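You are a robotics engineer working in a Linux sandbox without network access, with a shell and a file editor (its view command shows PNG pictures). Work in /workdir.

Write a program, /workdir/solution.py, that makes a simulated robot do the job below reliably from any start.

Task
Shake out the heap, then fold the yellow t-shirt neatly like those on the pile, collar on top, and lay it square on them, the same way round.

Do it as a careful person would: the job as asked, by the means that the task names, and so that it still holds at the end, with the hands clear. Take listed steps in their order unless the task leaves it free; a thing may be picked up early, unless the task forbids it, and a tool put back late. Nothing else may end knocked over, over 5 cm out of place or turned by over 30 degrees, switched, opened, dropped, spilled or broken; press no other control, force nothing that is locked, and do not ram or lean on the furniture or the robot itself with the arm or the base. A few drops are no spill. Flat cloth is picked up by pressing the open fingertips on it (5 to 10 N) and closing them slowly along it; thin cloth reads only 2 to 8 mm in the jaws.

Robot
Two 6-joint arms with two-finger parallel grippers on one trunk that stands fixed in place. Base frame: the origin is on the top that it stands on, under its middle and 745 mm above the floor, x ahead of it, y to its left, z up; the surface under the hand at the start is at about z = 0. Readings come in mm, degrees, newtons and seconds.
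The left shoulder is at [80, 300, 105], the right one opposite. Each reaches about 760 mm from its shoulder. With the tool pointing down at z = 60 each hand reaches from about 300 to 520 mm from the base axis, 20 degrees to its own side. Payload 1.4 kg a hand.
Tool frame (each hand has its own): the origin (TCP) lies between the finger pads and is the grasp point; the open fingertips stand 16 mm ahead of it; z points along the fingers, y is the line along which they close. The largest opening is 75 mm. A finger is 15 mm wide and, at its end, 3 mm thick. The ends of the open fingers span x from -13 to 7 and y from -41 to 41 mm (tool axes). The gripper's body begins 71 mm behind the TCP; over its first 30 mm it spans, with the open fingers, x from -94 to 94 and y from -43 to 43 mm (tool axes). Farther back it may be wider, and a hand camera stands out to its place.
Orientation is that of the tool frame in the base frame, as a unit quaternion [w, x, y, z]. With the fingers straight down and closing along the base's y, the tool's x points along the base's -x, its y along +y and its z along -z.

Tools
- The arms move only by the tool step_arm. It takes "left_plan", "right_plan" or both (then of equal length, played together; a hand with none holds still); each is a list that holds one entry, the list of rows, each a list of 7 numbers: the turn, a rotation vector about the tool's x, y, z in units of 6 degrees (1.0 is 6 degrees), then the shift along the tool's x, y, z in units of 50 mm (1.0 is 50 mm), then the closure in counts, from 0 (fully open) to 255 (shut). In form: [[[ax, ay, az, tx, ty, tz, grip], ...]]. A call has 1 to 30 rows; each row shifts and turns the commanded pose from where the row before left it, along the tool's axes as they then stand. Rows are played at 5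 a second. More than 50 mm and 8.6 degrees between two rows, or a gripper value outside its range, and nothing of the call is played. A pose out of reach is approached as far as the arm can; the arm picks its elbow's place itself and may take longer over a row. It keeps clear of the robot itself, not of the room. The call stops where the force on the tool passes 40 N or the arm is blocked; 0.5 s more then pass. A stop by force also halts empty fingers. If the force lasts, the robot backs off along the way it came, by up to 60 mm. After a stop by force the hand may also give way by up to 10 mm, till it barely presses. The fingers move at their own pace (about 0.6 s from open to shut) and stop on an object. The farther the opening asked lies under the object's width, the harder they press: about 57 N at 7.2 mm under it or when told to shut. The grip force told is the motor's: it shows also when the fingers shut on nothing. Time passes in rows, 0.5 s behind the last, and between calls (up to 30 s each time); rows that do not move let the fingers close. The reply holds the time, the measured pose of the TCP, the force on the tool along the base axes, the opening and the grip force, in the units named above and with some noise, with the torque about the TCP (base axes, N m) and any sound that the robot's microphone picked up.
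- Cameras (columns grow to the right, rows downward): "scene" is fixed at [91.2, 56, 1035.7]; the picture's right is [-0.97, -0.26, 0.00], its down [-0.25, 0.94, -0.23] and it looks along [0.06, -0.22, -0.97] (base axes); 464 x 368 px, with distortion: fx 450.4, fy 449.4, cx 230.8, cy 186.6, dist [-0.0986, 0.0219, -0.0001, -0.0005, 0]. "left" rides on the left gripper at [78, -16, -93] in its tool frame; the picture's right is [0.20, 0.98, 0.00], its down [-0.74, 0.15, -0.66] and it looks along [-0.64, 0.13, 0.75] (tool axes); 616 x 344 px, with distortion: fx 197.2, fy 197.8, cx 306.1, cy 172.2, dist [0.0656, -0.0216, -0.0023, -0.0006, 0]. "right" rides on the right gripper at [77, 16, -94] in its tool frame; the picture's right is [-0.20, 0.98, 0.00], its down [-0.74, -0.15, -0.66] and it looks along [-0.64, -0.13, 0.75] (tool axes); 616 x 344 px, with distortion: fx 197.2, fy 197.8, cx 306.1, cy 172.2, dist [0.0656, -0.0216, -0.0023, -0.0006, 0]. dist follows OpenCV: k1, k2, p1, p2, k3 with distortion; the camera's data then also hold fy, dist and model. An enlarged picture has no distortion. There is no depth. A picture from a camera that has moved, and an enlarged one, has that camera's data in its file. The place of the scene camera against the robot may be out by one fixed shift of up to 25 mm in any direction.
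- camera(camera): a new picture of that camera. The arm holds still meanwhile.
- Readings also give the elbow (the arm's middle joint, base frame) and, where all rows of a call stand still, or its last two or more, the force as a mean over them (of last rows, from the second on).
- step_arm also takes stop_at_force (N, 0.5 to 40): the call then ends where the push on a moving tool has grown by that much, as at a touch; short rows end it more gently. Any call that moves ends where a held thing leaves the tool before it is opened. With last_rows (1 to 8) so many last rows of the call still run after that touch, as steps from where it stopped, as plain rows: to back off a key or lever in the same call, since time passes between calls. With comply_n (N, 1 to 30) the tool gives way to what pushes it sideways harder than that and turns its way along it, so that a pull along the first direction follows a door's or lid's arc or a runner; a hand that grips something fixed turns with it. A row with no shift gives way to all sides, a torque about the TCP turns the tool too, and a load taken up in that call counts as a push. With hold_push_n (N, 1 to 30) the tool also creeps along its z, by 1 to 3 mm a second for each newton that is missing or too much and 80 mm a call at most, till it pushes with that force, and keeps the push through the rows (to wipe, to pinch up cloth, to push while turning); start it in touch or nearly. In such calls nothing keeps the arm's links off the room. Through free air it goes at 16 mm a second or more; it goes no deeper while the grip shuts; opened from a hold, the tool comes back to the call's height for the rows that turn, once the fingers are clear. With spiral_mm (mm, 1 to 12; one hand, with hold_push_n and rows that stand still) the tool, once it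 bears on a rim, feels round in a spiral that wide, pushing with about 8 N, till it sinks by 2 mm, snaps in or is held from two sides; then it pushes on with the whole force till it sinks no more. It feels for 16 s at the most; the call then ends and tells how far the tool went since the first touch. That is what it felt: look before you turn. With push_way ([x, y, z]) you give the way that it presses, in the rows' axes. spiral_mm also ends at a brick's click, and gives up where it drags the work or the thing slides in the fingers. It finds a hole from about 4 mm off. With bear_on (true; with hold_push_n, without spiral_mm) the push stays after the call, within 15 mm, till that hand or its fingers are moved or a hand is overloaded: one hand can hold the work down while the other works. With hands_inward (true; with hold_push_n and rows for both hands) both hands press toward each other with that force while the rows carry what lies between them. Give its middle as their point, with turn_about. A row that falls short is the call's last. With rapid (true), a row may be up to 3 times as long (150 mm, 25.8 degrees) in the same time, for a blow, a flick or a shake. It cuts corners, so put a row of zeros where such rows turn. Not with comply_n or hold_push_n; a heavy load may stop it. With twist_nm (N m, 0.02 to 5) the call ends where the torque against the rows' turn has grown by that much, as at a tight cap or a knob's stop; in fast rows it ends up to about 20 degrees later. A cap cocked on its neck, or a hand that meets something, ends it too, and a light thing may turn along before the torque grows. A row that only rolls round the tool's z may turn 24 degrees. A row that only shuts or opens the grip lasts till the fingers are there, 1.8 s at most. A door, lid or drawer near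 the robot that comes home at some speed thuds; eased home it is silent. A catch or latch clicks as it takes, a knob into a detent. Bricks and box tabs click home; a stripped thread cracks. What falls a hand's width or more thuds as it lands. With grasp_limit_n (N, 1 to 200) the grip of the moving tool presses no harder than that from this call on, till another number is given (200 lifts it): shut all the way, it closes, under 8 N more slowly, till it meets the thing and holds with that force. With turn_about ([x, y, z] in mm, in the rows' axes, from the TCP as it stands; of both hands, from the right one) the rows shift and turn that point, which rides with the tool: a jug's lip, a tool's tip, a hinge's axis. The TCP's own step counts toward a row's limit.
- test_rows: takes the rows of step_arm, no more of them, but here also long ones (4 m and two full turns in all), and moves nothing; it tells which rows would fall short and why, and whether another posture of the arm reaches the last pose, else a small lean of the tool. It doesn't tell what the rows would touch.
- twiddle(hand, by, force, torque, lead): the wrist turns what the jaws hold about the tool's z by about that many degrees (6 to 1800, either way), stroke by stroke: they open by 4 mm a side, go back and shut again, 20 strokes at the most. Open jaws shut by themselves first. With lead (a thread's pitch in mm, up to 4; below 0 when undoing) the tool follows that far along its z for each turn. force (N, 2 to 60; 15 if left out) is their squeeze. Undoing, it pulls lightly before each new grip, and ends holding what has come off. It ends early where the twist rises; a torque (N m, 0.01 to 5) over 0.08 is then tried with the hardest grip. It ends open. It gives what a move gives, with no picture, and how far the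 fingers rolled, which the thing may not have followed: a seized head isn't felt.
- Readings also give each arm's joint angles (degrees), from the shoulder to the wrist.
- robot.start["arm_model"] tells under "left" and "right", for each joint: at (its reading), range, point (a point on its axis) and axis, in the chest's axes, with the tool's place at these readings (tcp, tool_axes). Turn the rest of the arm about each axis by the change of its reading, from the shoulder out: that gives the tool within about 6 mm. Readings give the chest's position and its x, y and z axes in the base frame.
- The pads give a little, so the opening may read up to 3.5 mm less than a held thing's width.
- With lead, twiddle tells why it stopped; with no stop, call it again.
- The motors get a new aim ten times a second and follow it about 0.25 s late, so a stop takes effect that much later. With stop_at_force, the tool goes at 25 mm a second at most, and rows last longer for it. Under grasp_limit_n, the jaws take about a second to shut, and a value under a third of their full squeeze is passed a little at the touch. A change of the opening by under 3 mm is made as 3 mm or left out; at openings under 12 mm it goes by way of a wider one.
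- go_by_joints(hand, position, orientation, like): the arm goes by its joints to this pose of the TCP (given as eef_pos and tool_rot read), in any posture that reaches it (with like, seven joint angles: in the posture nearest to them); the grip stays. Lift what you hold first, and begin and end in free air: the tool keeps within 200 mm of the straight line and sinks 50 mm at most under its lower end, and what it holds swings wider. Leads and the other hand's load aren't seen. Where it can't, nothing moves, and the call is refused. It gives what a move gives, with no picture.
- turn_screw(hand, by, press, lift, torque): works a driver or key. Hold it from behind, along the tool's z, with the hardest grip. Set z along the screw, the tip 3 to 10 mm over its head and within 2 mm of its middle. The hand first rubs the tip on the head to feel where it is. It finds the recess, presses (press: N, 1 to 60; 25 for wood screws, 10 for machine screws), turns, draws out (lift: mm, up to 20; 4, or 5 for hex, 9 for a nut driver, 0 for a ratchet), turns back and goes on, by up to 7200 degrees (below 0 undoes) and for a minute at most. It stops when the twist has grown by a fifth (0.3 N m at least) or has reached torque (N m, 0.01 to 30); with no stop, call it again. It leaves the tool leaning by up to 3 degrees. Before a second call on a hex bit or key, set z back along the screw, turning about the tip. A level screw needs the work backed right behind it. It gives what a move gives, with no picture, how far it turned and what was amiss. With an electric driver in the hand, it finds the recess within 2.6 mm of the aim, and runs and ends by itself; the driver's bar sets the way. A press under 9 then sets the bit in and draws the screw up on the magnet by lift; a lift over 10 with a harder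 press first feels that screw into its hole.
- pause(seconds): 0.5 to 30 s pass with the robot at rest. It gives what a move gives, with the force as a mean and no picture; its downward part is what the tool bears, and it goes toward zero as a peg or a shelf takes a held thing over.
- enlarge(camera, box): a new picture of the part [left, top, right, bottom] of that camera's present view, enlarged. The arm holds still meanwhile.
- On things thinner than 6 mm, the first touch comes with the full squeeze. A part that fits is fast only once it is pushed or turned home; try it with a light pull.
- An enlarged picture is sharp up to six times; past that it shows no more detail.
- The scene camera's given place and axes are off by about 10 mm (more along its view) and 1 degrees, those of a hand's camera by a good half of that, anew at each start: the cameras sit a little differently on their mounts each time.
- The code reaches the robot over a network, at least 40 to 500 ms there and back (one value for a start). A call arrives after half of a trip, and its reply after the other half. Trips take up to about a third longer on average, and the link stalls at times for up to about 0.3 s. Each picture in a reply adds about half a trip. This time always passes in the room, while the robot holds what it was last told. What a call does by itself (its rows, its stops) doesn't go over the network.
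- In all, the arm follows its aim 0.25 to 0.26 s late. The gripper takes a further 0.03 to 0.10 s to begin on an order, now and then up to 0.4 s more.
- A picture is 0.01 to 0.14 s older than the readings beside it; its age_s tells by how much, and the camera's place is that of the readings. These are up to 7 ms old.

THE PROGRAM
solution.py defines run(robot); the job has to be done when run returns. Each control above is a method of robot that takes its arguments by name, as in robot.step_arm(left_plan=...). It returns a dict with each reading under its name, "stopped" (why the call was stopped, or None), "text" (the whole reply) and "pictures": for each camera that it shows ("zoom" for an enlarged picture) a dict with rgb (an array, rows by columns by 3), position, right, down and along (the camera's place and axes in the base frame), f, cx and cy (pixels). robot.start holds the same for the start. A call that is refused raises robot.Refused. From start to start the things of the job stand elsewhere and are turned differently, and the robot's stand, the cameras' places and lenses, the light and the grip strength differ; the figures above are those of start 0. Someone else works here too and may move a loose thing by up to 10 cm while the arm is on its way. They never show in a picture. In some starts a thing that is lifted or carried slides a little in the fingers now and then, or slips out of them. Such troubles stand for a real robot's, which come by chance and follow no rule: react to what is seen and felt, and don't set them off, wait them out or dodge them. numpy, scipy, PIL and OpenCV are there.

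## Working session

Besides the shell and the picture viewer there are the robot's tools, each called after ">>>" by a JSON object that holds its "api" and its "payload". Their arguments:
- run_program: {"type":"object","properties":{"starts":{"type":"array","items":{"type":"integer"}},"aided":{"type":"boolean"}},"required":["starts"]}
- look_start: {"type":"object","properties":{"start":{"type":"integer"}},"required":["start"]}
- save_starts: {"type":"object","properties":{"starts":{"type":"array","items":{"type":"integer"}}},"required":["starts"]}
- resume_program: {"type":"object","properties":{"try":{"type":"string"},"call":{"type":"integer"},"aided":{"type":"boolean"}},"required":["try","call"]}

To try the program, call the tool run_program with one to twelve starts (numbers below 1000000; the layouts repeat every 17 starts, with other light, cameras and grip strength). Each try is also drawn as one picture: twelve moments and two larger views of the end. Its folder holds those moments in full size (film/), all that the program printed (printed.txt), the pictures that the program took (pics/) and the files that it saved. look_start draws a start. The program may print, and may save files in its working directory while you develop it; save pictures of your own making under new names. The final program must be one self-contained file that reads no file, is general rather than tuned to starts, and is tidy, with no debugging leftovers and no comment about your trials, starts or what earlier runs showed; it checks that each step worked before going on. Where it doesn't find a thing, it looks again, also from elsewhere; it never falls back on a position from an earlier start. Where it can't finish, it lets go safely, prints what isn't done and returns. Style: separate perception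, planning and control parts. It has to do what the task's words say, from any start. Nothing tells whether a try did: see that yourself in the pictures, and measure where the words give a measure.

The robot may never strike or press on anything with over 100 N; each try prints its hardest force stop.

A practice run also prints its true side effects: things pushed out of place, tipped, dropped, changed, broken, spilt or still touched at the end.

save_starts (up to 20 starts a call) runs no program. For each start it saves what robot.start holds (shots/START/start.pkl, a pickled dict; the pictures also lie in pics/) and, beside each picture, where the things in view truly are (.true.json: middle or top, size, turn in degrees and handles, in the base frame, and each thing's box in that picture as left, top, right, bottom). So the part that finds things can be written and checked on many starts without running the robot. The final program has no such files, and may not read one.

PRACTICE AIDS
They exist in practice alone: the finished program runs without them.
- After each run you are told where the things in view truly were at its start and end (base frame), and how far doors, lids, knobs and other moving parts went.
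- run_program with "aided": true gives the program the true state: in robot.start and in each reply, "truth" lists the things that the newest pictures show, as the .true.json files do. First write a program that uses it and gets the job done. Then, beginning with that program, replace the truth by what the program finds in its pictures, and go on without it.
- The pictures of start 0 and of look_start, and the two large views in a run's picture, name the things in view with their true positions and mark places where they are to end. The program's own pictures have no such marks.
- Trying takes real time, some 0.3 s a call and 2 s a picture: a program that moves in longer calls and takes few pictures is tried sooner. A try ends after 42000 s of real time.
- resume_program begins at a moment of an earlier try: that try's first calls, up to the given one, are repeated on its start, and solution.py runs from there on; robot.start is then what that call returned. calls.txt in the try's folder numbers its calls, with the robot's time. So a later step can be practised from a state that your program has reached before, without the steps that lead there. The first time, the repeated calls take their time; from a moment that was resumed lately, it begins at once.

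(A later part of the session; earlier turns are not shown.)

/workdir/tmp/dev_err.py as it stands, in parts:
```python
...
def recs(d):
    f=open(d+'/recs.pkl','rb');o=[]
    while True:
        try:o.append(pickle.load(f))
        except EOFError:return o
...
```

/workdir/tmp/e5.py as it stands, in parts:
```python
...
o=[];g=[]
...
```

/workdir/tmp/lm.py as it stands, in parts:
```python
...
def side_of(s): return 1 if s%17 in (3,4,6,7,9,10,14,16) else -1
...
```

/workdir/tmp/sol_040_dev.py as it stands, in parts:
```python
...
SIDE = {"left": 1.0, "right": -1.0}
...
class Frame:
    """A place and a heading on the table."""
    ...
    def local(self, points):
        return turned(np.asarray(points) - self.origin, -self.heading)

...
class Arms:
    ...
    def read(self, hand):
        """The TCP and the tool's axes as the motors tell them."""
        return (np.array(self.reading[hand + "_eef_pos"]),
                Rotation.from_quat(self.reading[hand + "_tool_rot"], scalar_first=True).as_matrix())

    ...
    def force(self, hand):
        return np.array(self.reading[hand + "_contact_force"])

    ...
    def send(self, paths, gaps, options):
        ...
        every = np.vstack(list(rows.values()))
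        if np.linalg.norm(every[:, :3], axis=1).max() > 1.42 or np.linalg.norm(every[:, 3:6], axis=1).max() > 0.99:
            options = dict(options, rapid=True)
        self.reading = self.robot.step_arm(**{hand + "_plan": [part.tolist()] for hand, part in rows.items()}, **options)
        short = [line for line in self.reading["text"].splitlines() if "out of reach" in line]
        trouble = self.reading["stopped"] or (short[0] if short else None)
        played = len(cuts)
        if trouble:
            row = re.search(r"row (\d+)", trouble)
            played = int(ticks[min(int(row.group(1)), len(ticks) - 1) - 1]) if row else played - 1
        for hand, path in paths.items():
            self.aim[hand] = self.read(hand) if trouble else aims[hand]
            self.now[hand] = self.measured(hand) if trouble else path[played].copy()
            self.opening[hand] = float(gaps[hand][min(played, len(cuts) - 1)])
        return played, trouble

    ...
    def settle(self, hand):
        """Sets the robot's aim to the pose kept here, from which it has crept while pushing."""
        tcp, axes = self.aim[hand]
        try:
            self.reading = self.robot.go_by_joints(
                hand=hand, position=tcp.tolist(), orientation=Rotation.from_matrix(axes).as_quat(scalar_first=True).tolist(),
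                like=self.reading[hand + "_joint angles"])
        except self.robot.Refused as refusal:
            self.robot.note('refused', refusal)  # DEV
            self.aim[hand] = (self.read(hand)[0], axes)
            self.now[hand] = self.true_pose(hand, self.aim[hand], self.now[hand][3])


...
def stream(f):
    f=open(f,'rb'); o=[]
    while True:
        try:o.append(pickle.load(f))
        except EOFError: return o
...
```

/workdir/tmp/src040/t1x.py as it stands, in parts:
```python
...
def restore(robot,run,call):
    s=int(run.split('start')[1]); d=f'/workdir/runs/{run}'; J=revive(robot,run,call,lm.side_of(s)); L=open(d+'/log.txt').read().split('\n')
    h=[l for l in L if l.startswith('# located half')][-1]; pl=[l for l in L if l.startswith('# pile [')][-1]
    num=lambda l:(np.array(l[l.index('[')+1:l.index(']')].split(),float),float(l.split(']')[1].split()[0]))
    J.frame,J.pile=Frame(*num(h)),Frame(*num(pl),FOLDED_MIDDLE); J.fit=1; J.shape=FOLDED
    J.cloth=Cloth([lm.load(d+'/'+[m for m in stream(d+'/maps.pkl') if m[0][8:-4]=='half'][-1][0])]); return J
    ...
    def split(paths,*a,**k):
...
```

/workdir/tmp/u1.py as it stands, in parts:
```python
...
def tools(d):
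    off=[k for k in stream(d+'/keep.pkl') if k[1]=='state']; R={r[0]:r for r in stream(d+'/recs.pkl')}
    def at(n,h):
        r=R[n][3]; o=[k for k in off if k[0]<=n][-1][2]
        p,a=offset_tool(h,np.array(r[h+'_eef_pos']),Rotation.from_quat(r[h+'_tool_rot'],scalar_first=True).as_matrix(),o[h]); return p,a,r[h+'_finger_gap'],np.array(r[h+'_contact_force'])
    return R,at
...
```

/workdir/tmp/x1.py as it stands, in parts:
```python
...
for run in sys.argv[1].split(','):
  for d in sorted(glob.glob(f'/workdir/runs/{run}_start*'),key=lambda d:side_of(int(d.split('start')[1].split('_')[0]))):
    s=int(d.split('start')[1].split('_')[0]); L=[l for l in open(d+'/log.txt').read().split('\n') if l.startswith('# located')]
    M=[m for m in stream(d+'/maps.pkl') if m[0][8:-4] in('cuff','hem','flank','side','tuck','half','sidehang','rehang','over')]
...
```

```bash
cd /workdir/runs; for s in 187; do grep -E "^# (pile|margins|goal|down)" 040_start$s/log.txt | cut -c1-330; done; sed -n '/^322 step/,$p' 040_start196/log.txt | cut -c1-200 | head -30; cat > ../tmp/x2.py <<'EOF'
# touchdowns of the pushes: true distance from the board's edge, and true drift of the board per stroke
from lm import *
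import re
for run in sys.argv[1].split(','):
  for d in sorted(glob.glob(f'/workdir/runs/{run}_start*'),key=lambda d:side_of(int(d.split('start')[1].split('_')[0]))):
    B=None; o=[]
    for l in open(d+'/log.txt'):
        m=re.search(r"\('oar', ([-\d.]+), ([-\d.]+), ([-\d.]+)\)",l)
        if l.startswith('# back') and m:
            g=np.array(l[l.index('[')+1:l.index(']')].split(),float); o[-1]+=' dx%+3.0f dy%+3.0f'%(float(m[1])-g[0],float(m[2])-g[1])
        if m: B=Frame(np.array([float(m[1]),float(m[2])]),float(m[3])+90); last=B.origin
        if l.startswith('# pile [') and not o and m and 'home' not in locals(): pass
        if l.startswith('# down') and B:
            p=np.array(l[l.index('[')+1:l.index(']')].split(),float); o.append('off %3.0f z%3.0f'%((abs(B.local(p[:2]))-[135,110]).max(),p[2]))
    h=re.search(r"\('oar', ([-\d.]+), ([-\d.]+), ([-\d.]+)\)",open(d+'/log.txt').read())
    if o: print(d[14:],'LR'[side_of(int(d.split('start')[1]))<0],'end',(last-[float(h[1]),float(h[2])]).round(),' | '.join(o))
EOF
cd ../tmp; python x2.py 038,040
```

```text
# pile at [ 395.8 -517.3] 28334.0 [ 371.8 -608.6]
# pile [ 350.8 -642.1] -165.6 0.97 36637.0 [290.  -0.] [('t-s', 237.0, -42.0, 73.0), ('pin', 345.0, -627.0, 105.0), ('gre', 335.0, -640.0, 102.0), ('oar', 341.0, -633.0, 103.0)]
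# pile [ 343.5 -630.5] -166.1 0.94 35448.0 [290.2  -0.6] [('t-s', 463.0, -8.0, 45.0), ('pin', 345.0, -627.0, 105.0), ('gre', 335.0, -640.0, 102.0), ('oar', 341.0, -633.0, 103.0)]
# goal [ 365.  -243.3] -181.40205681986413
# pile [ 386.5 -248.3] -177.5 0.98 36390.0 [287.2   1.4] [('t-s', 463.0, -8.0, 45.0), ('pin', 390.0, -246.0, 92.0), ('gre', 380.0, -252.0, 89.0), ('oar', 385.0, -252.0, 91.0)]
# margins [14.1  3.6  8.9 11.3] [302.2  18.6] [('t-s', 401.0, -255.0, 108.0), ('pin', 397.0, -246.0, 93.0), ('gre', 386.0, -252.0, 90.0), ('oar', 392.0, -252.0, 91.0)]
# down [ 342.  -162.     7.9] [2.3 1.4 3.9]
# down [ 377.5 -213.6   -2.4] [1.8 2.2 5.1]
# down [ 413.4 -334.7   -3. ] [-2.3  0.4  4.7]
322 step_arm real=3103 t=522.6 left_plan=1 | l [378.9, 333.7, 14.2] F=[2, -2, 6] gap=0.0
# down [379.7 339.7  -0.6] [ 2.  -1.6  5.6]
# part [379.7 339.7  -0.6] [ 2.  -1.6  5.6]
323 step_arm real=3104 t=524.4 left_plan=5 hold_push_n=5.0 | l [378.9, 336.7, 14.3] F=[4, -7, 10] gap=0.4
# part [379.7 342.1  -0.9] [ 4.2 -6.8  9.6]
324 step_arm real=3115 t=526.3 left_plan=5 hold_push_n=5.0 | l [350.3, 406.8, 16.3] F=[4, -2, 0] gap=0.0
# Traceback (most recent call last):
  File "solution.py", line 2344, in run_job
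    part()
    ~~~~^^
  File "solution.py", line 2336, in tidy_up
    self.return_pile()
    ~~~~~~~~~~~~~~~~^^
  File "solution.py", line 2272, in return_pile
    self.handler.push(*push)
    ~~~~~~~~~~~~~~~~~^^^^^^^
  File "solution.py", line 2033, in push
    arms.play({hand: part - part[0] + arms.now[hand] - sinking}, hold_push_n=float(TABLE_PRESS + risen))
    ~~~~~~~~~^^^^^^^^^^^^^^^^^^^^^^^^^^^^^^^^^^^^^^^^^^^^^^^^^^^^^^^^^^^^^^^^^^^^^^^^^^^^^^^^^^^^^^^^^^^
  File "solution.py", line 1545, in play
    raise Slipped("the shirt slipped from the fingers")
<run_path>.Slipped: the shirt slipped from the fingers

325 step_arm real=3134 t=528.6 left_plan=7 right_plan=7 rapid=True | l [448.0, 310.3, 231.2] F=[1, 0, 0] gap=74.5 | r [452.6, -302.7, 135.9] F=[-3, -1, -2] gap=74.9
038_start178 R end [24. 41.] off  41 z  0 dx +2 dy+40 | off  29 z -3 dx -1 dy+16 | off  32 z -3 dx -2 dy+41
038_start185 R end [-2.  9.] off  43 z -1 dx -8 dy +3 | off  44 z -2 dx-11 dy +2
038_start172 R end [ 1. -4.] off  35 z  0 dx -8 dy+14 | off  34 z -2 dx-27 dy+22 | off  21 z  3 dx +2 dy +3
038_start181 R end [-1. -1.] off  37 z -0 dx +3 dy -4 | off  43 z -3 dx+10 dy+13 | off  44 z -3 dx +4 dy -0
038_start177 L end [6. 4.] off  24 z  2 dx+44 dy-27 | off  28 z  1 dx+44 dy-25 | off  19 z  0 dx+30 dy-12 | off  29 z  1 dx+49 dy-27 | off  13 z  1 dx+34 dy -4
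038_start184 L end [-11. -18.] off  35 z -4 dx+35 dy-16 | off  36 z -2 dx+26 dy -1 | off  31 z -3 dx+52 dy-31 | off  11 z  0 dx +4 dy-35 | off  12 z  5 dx +9 dy-16 | off  54 z  3 dx+14 dy -3 | off  52 z  3 dx +8 dy -7 | off  51 z  4 dx +9 dy -6 | off  52 z  3 dx +9 dy -6
038_start179 L end [-4. 22.] off  42 z  1 dx+36 dy -6 | off  46 z -1 dx+32 dy -0 | off  52 z -2 dx +4 dy -2 | off  47 z -2 dx+22 dy -4 | off  38 z  2 dx +4 dy+10 | off  33 z  2 dx +7 dy+16
038_start186 L end [  9. -14.] off  46 z  1 dx+19 dy +1 | off  48 z -2 dx+20 dy +4 | off  31 z -4 dx+29 dy -9 | off  26 z  0 dx+15 dy -7
038_start174 L end [-17.  -2.] off  52 z -6 dx +6 dy +4 | off  56 z -3 dx+10 dy+12 | off  34 z -5 dx+18 dy -4 | off  45 z -4 dx-20 dy +2
038_start176 L end [13.  6.] off  29 z -0 dx+23 dy -4 | off  30 z -0 dx+33 dy-20 | off  36 z -1 dx+16 dy -6 | off  24 z -2 dx+37 dy +5
038_start173 L end [-10.   4.] off  42 z  0 dx+20 dy +1 | off  45 z -1 dx+22 dy +0 | off  34 z -3 dx+20 dy +0 | off  35 z -1 dx -4 dy +3
040_start187 R end [69.  5.] off -19 z  8 dx+26 dy +4 | off  42 z -2 dx+18 dy +4 | off  46 z -3 dx+26 dy+10
040_start189 R end [-19.   3.] off  34 z -1 dx -6 dy+11 | off  35 z -2 dx-18 dy+34 | off  39 z -1 dx-16 dy+12 | off  23 z  7 dx-16 dy +9
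040_start199 R end [-7.  3.] off  40 z -0 dx+16 dy+22 | off  38 z -2 dx+10 dy+33 | off  28 z -2 dx +2 dy +4
040_start192 R end [9. 4.] off  40 z -1 dx+14 dy +5 | off  42 z -3 dx+16 dy +2
040_start203 L end [ 16. -27.] off  37 z -4 dx+16 dy +1 | off  43 z -3 dx+23 dy -9 | off  40 z -4 dx+43 dy-32 | off  19 z -2 dx+25 dy-18
040_start193 L end [ 2. -3.] off  27 z -0 dx+12 dy -4 | off  39 z  2 dx+15 dy-11 | off  38 z -1 dx+29 dy-35 | off   9 z -1 dx+32 dy +1
040_start190 L end [-6. 13.] off  46 z -1 dx+19 dy -1 | off  40 z -0 dx+26 dy-13 | off  48 z -2 dx+14 dy +2 | off  48 z -3 dx+21 dy +0 | off  36 z -2 dx +6 dy+13
040_start191 L end [ -8. -10.] off  53 z -7 dx+18 dy -9 | off  56 z -2 dx+15 dy +9 | off  52 z -4 dx -0 dy +4 | off  51 z -5 dx +9 dy -3 | off  42 z -2 dx-15 dy -7
040_start197 L end [-1.  4.] off  30 z -4 dx+37 dy -4 | off  36 z -1 dx+40 dy -4 | off  26 z -3 dx+33 dy -4 | off  31 z -2 dx+46 dy +0 | off  17 z  2 dx+38 dy +6
040_start194 L end [-3.  3.] off  26 z -3 dx+30 dy -8 | off  29 z -1 dx+34 dy-20 | off  26 z -2 dx+27 dy-13 | off  30 z -2 dx+28 dy-10 | off  32 z -1 dx+46 dy-36 | off  31 z -1 dx+26 dy -4
040_start196 L end [263. -89.] off  35 z -2 dx+30 dy +4 | off  42 z  0 dx+45 dy -1 | off  49 z -1 dx+27 dy-17 | off  51 z -1
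```

```bash
cd /workdir/runs; awk '$1>=268 && $1<=303 || /^#/ && f{print} $1==268{f=1} $1==303{exit}' 040_start187/log.txt | grep -v " camera \| enlarge " | cut -c1-420; grep -h "TEXT" 040_start*/log.txt | grep step_arm | sed 's/.*TEXT//' | sed 's/[0-9.-]\+/N/g' | sort | uniq -c | sort -rn | head -20 | cut -c1-260
```

```text
268 step_arm real=2651 t=441.6 right_plan=4 left_plan=4 | l [394.2, 28.6, 22.2] F=[-3, 2, 8] gap=7.3 | r [420.3, -84.2, 20.4] F=[-4, 0, 11] gap=6.7
# pinched right Scoop 48 lag -6.9 gap 6.7 [6.7 1.8 0.8]
# pinched left Scoop 48 lag -1.4 gap 7.3 [  1.8 -13.1   5.1]
# corrected 1.0 {'right': array([0., 0.]), 'left': array([0., 0.])}
271 step_arm real=2773 t=445.4 right_plan=9 left_plan=9 rapid=True | l [464.4, 48.3, 282.4] F=[-1, 1, -1] gap=7.1 | r [492.1, -76.4, 291.0] F=[-3, -1, -2] gap=6.3
275 step_arm real=2911 t=451.0 right_plan=13 left_plan=13 rapid=True | l [235.3, -194.3, 266.7] F=[-14, -10, -11] gap=6.9 | r [266.9, -314.6, 303.9] F=[14, 4, 12] gap=6.1 TEXT left hand out of reach, approached as far as the arm can: row 13 (row 13: the arm can't take that pose from this posture; short by 15.0 mm and 7.0 degrees)
279 step_arm real=2993 t=454.9 right_plan=5 left_plan=5 rapid=True | l [356.2, -186.3, 191.6] F=[-3, -9, -3] gap=7.3 | r [332.4, -330.1, 151.8] F=[2, 8, 5] gap=6.1
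283 step_arm real=3095 t=458.5 right_plan=4 left_plan=4 | l [466.6, -174.9, 114.7] F=[-6, -8, -6] gap=7.3 | r [445.5, -325.5, 71.7] F=[-2, 10, 15] gap=6.1
287 step_arm real=3191 t=461.9 right_plan=3 left_plan=3 | l [509.6, -146.5, 129.8] F=[-2, 3, -1] gap=55.2 | r [452.7, -354.5, 69.2] F=[-2, 1, 0] gap=53.5
# opened 48 [6.1, 7.3]
290 step_arm real=3235 t=464.4 right_plan=3 left_plan=3 | l [531.9, -125.3, 169.2] F=[-1, 1, -2] gap=55.2 | r [477.0, -351.7, 109.4] F=[-2, 0, -2] gap=53.8
291 step_arm real=3243 t=467.4 right_plan=10 left_plan=10 rapid=True | l [387.9, 327.3, 91.5] F=[0, 0, 0] gap=55.2 | r [278.5, -505.6, 179.9] F=[2, -1, 1] gap=53.8
# margins [14.1  3.6  8.9 11.3] [302.2  18.6] [('t-s', 401.0, -255.0, 108.0), ('pin', 397.0, -246.0, 93.0), ('gre', 386.0, -252.0, 90.0), ('oar', 392.0, -252.0, 91.0)]
295 step_arm real=3249 t=471.9 right_plan=5 rapid=True | r [302.4, -217.6, 257.4] F=[1, 0, 2] gap=0.0
297 step_arm real=3251 t=474.7 right_plan=6 left_plan=6 rapid=True | l [388.4, 326.3, 89.8] F=[-2, 1, 0] gap=55.2 | r [280.8, -503.7, 179.2] F=[-1, 0, 0] gap=0.0
298 step_arm real=3252 t=476.2 right_plan=3 left_plan=3 rapid=True | l [388.8, 326.3, 90.7] F=[-2, 1, 0] gap=55.2 | r [280.8, -503.8, 179.2] F=[-1, 1, 0] gap=0.0
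302 step_arm real=3257 t=481.2 right_plan=7 rapid=True | r [340.5, -129.6, 95.9] F=[-1, 0, 2] gap=0.0
303 step_arm real=3267 t=482.7 right_plan=4 rapid=True | r [337.4, -152.0, 24.5] F=[0, 0, 1] gap=0.0 STOP stopped in row 4 (right hand): the force on the tool passed its limit at 54 N (the reading
      1  left hand out of reach, approached as far as the arm can: row N (row N: the arm would meet the other arm; short by N mm and N degrees)
      1  left hand out of reach, approached as far as the arm can: row N (row N: the arm can't take that pose from this posture; short by N mm and N degrees)
      1  left hand out of reach, approached as far as the arm can: row N (row N: joint N at its end (N is at the shoulder); short by N mm and N degrees)
```

```bash
cd /workdir/tmp; cat > x3.py <<'EOF'
# out-of-reach events: the pose that the rows asked for against the readings, then and after the next calls
from lm import *
from scipy.spatial.transform import Rotation as Ro
def rd(r,h): return np.array(r[h+'_eef_pos']),Ro.from_quat(r[h+'_tool_rot'],scalar_first=True)
def go(p,R,rows):
    for a in rows: p=p+R.apply(np.array(a[3:6])*50); R=R*Ro.from_rotvec(np.array(a[:3])*6,degrees=True)
    return p,R
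def back(p,R,rows):
    for a in rows[::-1]: R=R*Ro.from_rotvec(-np.array(a[:3])*6,degrees=True); p=p-R.apply(np.array(a[3:6])*50)
    return p,R
df=lambda a,b:'%s %.1f'%((a[0]-b[0]).round(),np.degrees((a[1].inv()*b[1]).magnitude()))
import re
for d in sorted(glob.glob('/workdir/runs/0[234]*_start*')):
    try:
        if int(d[14:17])<26 or 'out of reach' not in open(d+'/log.txt').read(): continue
    except FileNotFoundError: continue
    R=[r for r in stream(d+'/recs.pkl') if r[1] in('step_arm','go_by_joints')]
    for k,(n,name,kw,r) in enumerate(R):
        if 'out of reach' not in r['text'] or name!='step_arm': continue
        l=[l for l in r['text'].split('\n') if 'out of reach' in l][0]; row=int(re.search(r'row (\d+)',l)[1]); print(d[14:],n,l[:5],l[l.index('can:')+4:][:150],'of',len(kw[l.split()[0]+'_plan'][0]),r[l.split()[0]+'_joint angles'])
        for h in SIDE:
            if h+'_plan' not in kw: continue
            rows=kw[h+'_plan'][0]; p0=rd(R[k-1][3],h); o='   %s read-asked(row) %s, read-asked(all) %s F%s'%(h,df(rd(r,h),go(*p0,rows[:row])),df(rd(r,h),go(*p0,rows)),np.round(r[h+'_contact_force']))
            print(o)
EOF
python x3.py
```

```text
028_start103 202 left   row 5 (row 5: the arm would meet the other arm; short by 13.0 mm and 5.0 degrees) of 11 [52.9, 16.9, 0.0, 103.8, 1.6, 131.9, 34.4]
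   left read-asked(row) [ -1. -13.  -0.] 5.8, read-asked(all) [  -4. -349.   12.] 12.9 F[ 1. -2.  0.]
   right read-asked(row) [-7.  8.  1.] 2.6, read-asked(all) [-227.  279.    8.] 55.9 F[-0. -1. -2.]
028_start111 166 left   row 7 (row 7: the arm would meet the other arm; short by 10.0 mm and 3.0 degrees) of 9 [66.0, 4.7, 0.0, 96.8, 80.4, 93.0, -7.4]
   left read-asked(row) [ 8.  3. -1.] 3.3, read-asked(all) [ 8.  4. 58.] 3.3 F[-1.  3. -1.]
   right read-asked(row) [5. 3. 2.] 0.9, read-asked(all) [ 5.  2. 62.] 10.7 F[-4. -3. -2.]
028_start115 195 left   row 5 (row 5: the arm would meet the other arm; short by 17.0 mm and 5.0 degrees) of 11 [53.2, 17.3, 0.0, 102.4, 4.0, 135.9, 31.9]
   left read-asked(row) [ -1. -17.  -1.] 5.8, read-asked(all) [ -13. -326.   13.] 5.1 F[ 1. -1.  0.]
   right read-asked(row) [-6.  9.  2.] 1.7, read-asked(all) [-204.  284.   14.] 46.9 F[ 0.  1. -0.]
037_start153 1 right  row 2 (row 2: joint 4 at its end (1 is at the shoulder); short by 19.0 mm and 10.0 degrees) of 13 [-1.6, 29.8, 0.0, 67.3, 87.3, 77.8, 5.2]
   left read-asked(row) [141.  -9.  42.] 40.2, read-asked(all) [280. -74. 139.] 111.3 F[ 4. -1.  1.]
   right read-asked(row) [ -49.   -3. -100.] 66.6, read-asked(all) [-24.  66. -83.] 149.8 F[-3.  0. -1.]
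037_start156 662 left   row 2 (row 2: the arm would meet the other arm; short by 8.0 mm and 0.0 degrees) of 2 [73.5, 19.4, 0.0, 106.1, 61.3, 116.1, 108.6]
   left read-asked(row) [-5.  6. -0.] 0.1, read-asked(all) [-5.  6. -0.] 0.1 F[-7.  6.  8.]
037_start157 106 right  row 7 (row 7: the arm would meet the other arm; short by 8.0 mm and 5.0 degrees) of 14 [50.5, 15.3, 0.0, 107.7, 19.5, 164.9, 27.8]
   left read-asked(row) [0. 3. 2.] 0.5, read-asked(all) [48. 57. 55.] 22.9 F[-0. -0.  0.]
   right read-asked(row) [-0. -6. -2.] 5.6, read-asked(all) [  1. -51.  60.] 66.4 F[ 0. -4. -0.]
037_start157 202 right  row 3 (row 3: the arm would meet the other arm; short by 6.0 mm and 10.0 degrees) of 24 [70.3, 20.1, 0.0, 99.0, 28.4, 161.3, 12.0]
   left read-asked(row) [-1.  0.  1.] 0.3, read-asked(all) [79. 43.  8.] 65.6 F[0. 0. 0.]
   right read-asked(row) [ 2. -6.  1.] 10.9, read-asked(all) [  46. -137.    9.] 60.0 F[ 0. -3.  0.]
037_start157 203 right  row 1 (row 1: the arm would meet the other arm; short by 8.0 mm and 19.0 degrees) of 24 [70.3, 20.7, 0.0, 98.0, 30.3, 161.3, 13.3]
   left read-asked(row) [ 0.  1. -0.] 0.5, read-asked(all) [78. 36. 24.] 72.4 F[-2. -1. -1.]
   right read-asked(row) [ 1. -8.  1.] 18.6, read-asked(all) [  44. -132.   32.] 59.4 F[-1.  1. -0.]
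037_start157 717 right  row 11 (row 11: the arm would meet the other arm; short by 4.0 mm and 1.0 degrees) of 13 [76.3, 31.5, 0.0, 63.0, 53.1, 107.2, 12.1]
   left read-asked(row) [ 1. -0. -0.] 0.9, read-asked(all) [ 1. -2. 55.] 9.0 F[ 1. -1.  1.]
   right read-asked(row) [ 4. -5.  2.] 1.2, read-asked(all) [ 4. -6. 60.] 1.2 F[-1. -4. -2.]
037_start160 675 left   row 1 (row 1: the arm can't take that pose from this posture; short by 0.0 mm and 5.0 degrees) of 1 [-0.6, 45.2, 0.0, 81.2, 36.9, 48.9, 108.1]
   left read-asked(row) [ 2. -0.  3.] 0.9, read-asked(all) [ 2. -0.  3.] 0.9 F[1. 1. 2.]
037_start162 545 left   row 10 (row 10: the arm would meet the other arm; short by 28.0 mm and 4.0 degrees) of 13 [66.9, 10.5, 0.0, 93.1, 46.4, 94.6, 13.4]
   left read-asked(row) [17. 21.  6.] 4.1, read-asked(all) [17. 21. 63.] 7.7 F[-1.  2. -2.]
   right read-asked(row) [0. 0. 1.] 0.6, read-asked(all) [-2.  0. 58.] 25.3 F[1. 1. 1.]
037_start163 626 left   row 3 (row 3: the arm would meet the other arm; short by 3.0 mm and 3.0 degrees) of 5 [67.6, 18.5, 0.0, 117.3, 75.3, 84.4, -52.7]
   left read-asked(row) [ 2. 11. 11.] 3.0, read-asked(all) [  8.   7. -35.] 5.5 F[ 1. -1.  7.]
   right read-asked(row) [ 1. -1. -1.] 0.9, read-asked(all) [  4.  -5. -45.] 13.7 F[1. 0. 0.]
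037_start165 1 left   row 2 (row 2: joint 4 at its end (1 is at the shoulder); short by 5.0 mm and 7.0 degrees) of 9 [16.3, 28.5, 0.0, 68.8, 86.3, 103.9, 23.2]
   left read-asked(row) [-41. -95.  -9.] 72.2, read-asked(all) [ -19. -182.    0.] 160.1 F[1. 0. 1.]
   right read-asked(row) [ -56.   16. -105.] 70.0, read-asked(all) [-34.  34. -94.] 160.6 F[-1. -1. -1.]
037_start165 2 left   row 2 (row 2: joint 4 at its end (1 is at the shoulder); short by 5.0 mm and 7.0 degrees) of 8 [20.1, 26.5, 0.0, 74.0, 86.6, 119.4, 39.0]
   left read-asked(row) [-1. -2. -6.] 7.4, read-asked(all) [  7. -78. -21.] 91.5 F[ 3. -1. -0.]
   right read-asked(row) [ 3.  0. -2.] 2.9, read-asked(all) [ 18.  17. -17.] 91.6 F[-2. -1.  1.]
038_start172 114 left   row 4 (row 4: the arm would meet the robot's body; short by 8.0 mm and 5.0 degrees) of 9 [-5.1, -31.3, 0.0, 145.4, 49.1, 30.0, -48.6]
   left read-asked(row) [-6. -6.  2.] 6.3, read-asked(all) [-209. -127.  -14.] 71.3 F[-0.  0.  1.]
   right read-asked(row) [-2.  1.  1.] 0.5, read-asked(all) [-228.  115.  -20.] 79.1 F[ 0.  0. -1.]
038_start176 86 right  row 6 (row 6: the arm would meet the other arm; short by 22.0 mm and 14.0 degrees) of 8 [65.7, 34.4, 0.0, 63.2, 34.2, 105.4, -7.6]
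   right read-asked(row) [ 18.  -6. -12.] 15.1, read-asked(all) [ 54. -19. -23.] 41.8 F[2. 4. 1.]
038_start176 87 right  row 1 (row 1: the arm would meet the other arm; short by 22.0 mm and 14.0 degrees) of 3 [65.7, 34.5, 0.0, 63.2, 34.2, 105.4, -7.6]
   right read-asked(row) [20. -6. -8.] 13.9, read-asked(all) [ 58. -18. -21.] 40.6 F[ 1.  2. -0.]
038_start176 88 right  row 1 (row 1: the arm would meet the other arm; short by 31.0 mm and 20.0 degrees) of 2 [65.7, 34.4, 0.0, 63.2, 34.2, 105.4, -7.6]
   right read-asked(row) [ 29.  -9. -10.] 20.3, read-asked(all) [ 58. -18. -21.] 40.6 F[2. 3. 0.]
038_start180 94 right  row 5 (row 5: the arm would meet the other arm; short by 21.0 mm and 13.0 degrees) of 8 [64.9, 35.5, 0.0, 62.5, 32.6, 105.0, -20.3]
   right read-asked(row) [20. -5. -5.] 14.1, read-asked(all) [ 75. -25. -24.] 54.4 F[-0.  0. -0.]
038_start180 95 right  row 1 (row 1: the arm would meet the other arm; short by 22.0 mm and 13.0 degrees) of 4 [64.9, 35.5, 0.0, 62.5, 32.6, 105.0, -20.3]
   right read-asked(row) [20. -6. -6.] 13.3, read-asked(all) [ 77. -25. -25.] 53.3 F[ 0.  0. -0.]
038_start180 96 right  row 1 (row 1: the arm would meet the other arm; short by 32.0 mm and 20.0 degrees) of 3 [64.9, 35.5, 0.0, 62.4, 32.6, 105.0, -20.3]
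   right read-asked(row) [ 30. -10.  -9.] 20.3, read-asked(all) [ 77. -25. -25.] 53.3 F[-0.  0. -1.]
038_start180 97 right  row 1 (row 1: the arm would meet the other arm; short by 30.0 mm and 18.0 degrees) of 3 [64.9, 35.5, 0.0, 62.4, 32.6, 105.0, -20.3]
   right read-asked(row) [26. -9. -8.] 17.8, read-asked(all) [ 77. -25. -25.] 53.3 F[ 0.  0. -1.]
038_start180 152 left   row 6 (row 6: the arm would meet the other arm; short by 3.0 mm and 0.0 degrees) of 6 [62.5, 42.0, 0.0, 50.8, 47.0, 81.6, -97.9]
   left read-asked(row) [ 4. -0.  2.] 1.5, read-asked(all) [ 4. -0.  2.] 1.5 F[-3.  4. -2.]
038_start185 195 left   row 3 (row 3: the arm would meet the other arm; short by 16.0 mm and 1.0 degrees) of 11 [15.7, 31.1, 0.0, 76.3, 64.6, 85.6, 17.5]
   left read-asked(row) [  2.  10. -13.] 2.0, read-asked(all) [ 14. 211.  33.] 34.1 F[-2.  1. -1.]
   right read-asked(row) [ 1. -4. -9.] 2.3, read-asked(all) [ 12. 106.  18.] 68.0 F[2. 3. 0.]
040_start187 275 left   row 13 (row 13: the arm can't take that pose from this posture; short by 15.0 mm and 7.0 degrees) of 13 [79.0, 45.1, 0.0, 17.6, 74.6, 111.2, -25.2]
   left read-asked(row) [-11.   4. -23.] 12.9, read-asked(all) [-11.   4. -23.] 12.9 F[-14. -10. -11.]
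   right read-asked(row) [17. 13. 16.] 9.9, read-asked(all) [17. 13. 16.] 9.9 F[14.  4. 12.]
040_start192 171 left   row 11 (row 11: the arm would meet the other arm; short by 8.0 mm and 4.0 degrees) of 15 [77.5, 41.5, 0.0, 42.8, 80.6, 114.3, 62.0]
   left read-asked(row) [6. 6. 0.] 3.9, read-asked(all) [ 7.  7. 59.] 11.4 F[ 1. -5.  1.]
   right read-asked(row) [-1. -0. -2.] 0.7, read-asked(all) [-3. -1. 56.] 23.4 F[ 0. -0.  1.]
040_start203 1 left   row 1 (row 1: joint 4 at its end (1 is at the shoulder); short by 2.0 mm and 3.0 degrees) of 11 [4.1, 28.3, 0.0, 67.6, 87.5, 98.8, 4.3]
   left read-asked(row) [-51. -11. -83.] 65.3, read-asked(all) [-31. -33. -72.] 158.5 F[-4. -0. -1.]
   right read-asked(row) [149.   5.   2.] 39.9, read-asked(all) [326.  27. 123.] 110.2 F[ 0. -0. -2.]
```

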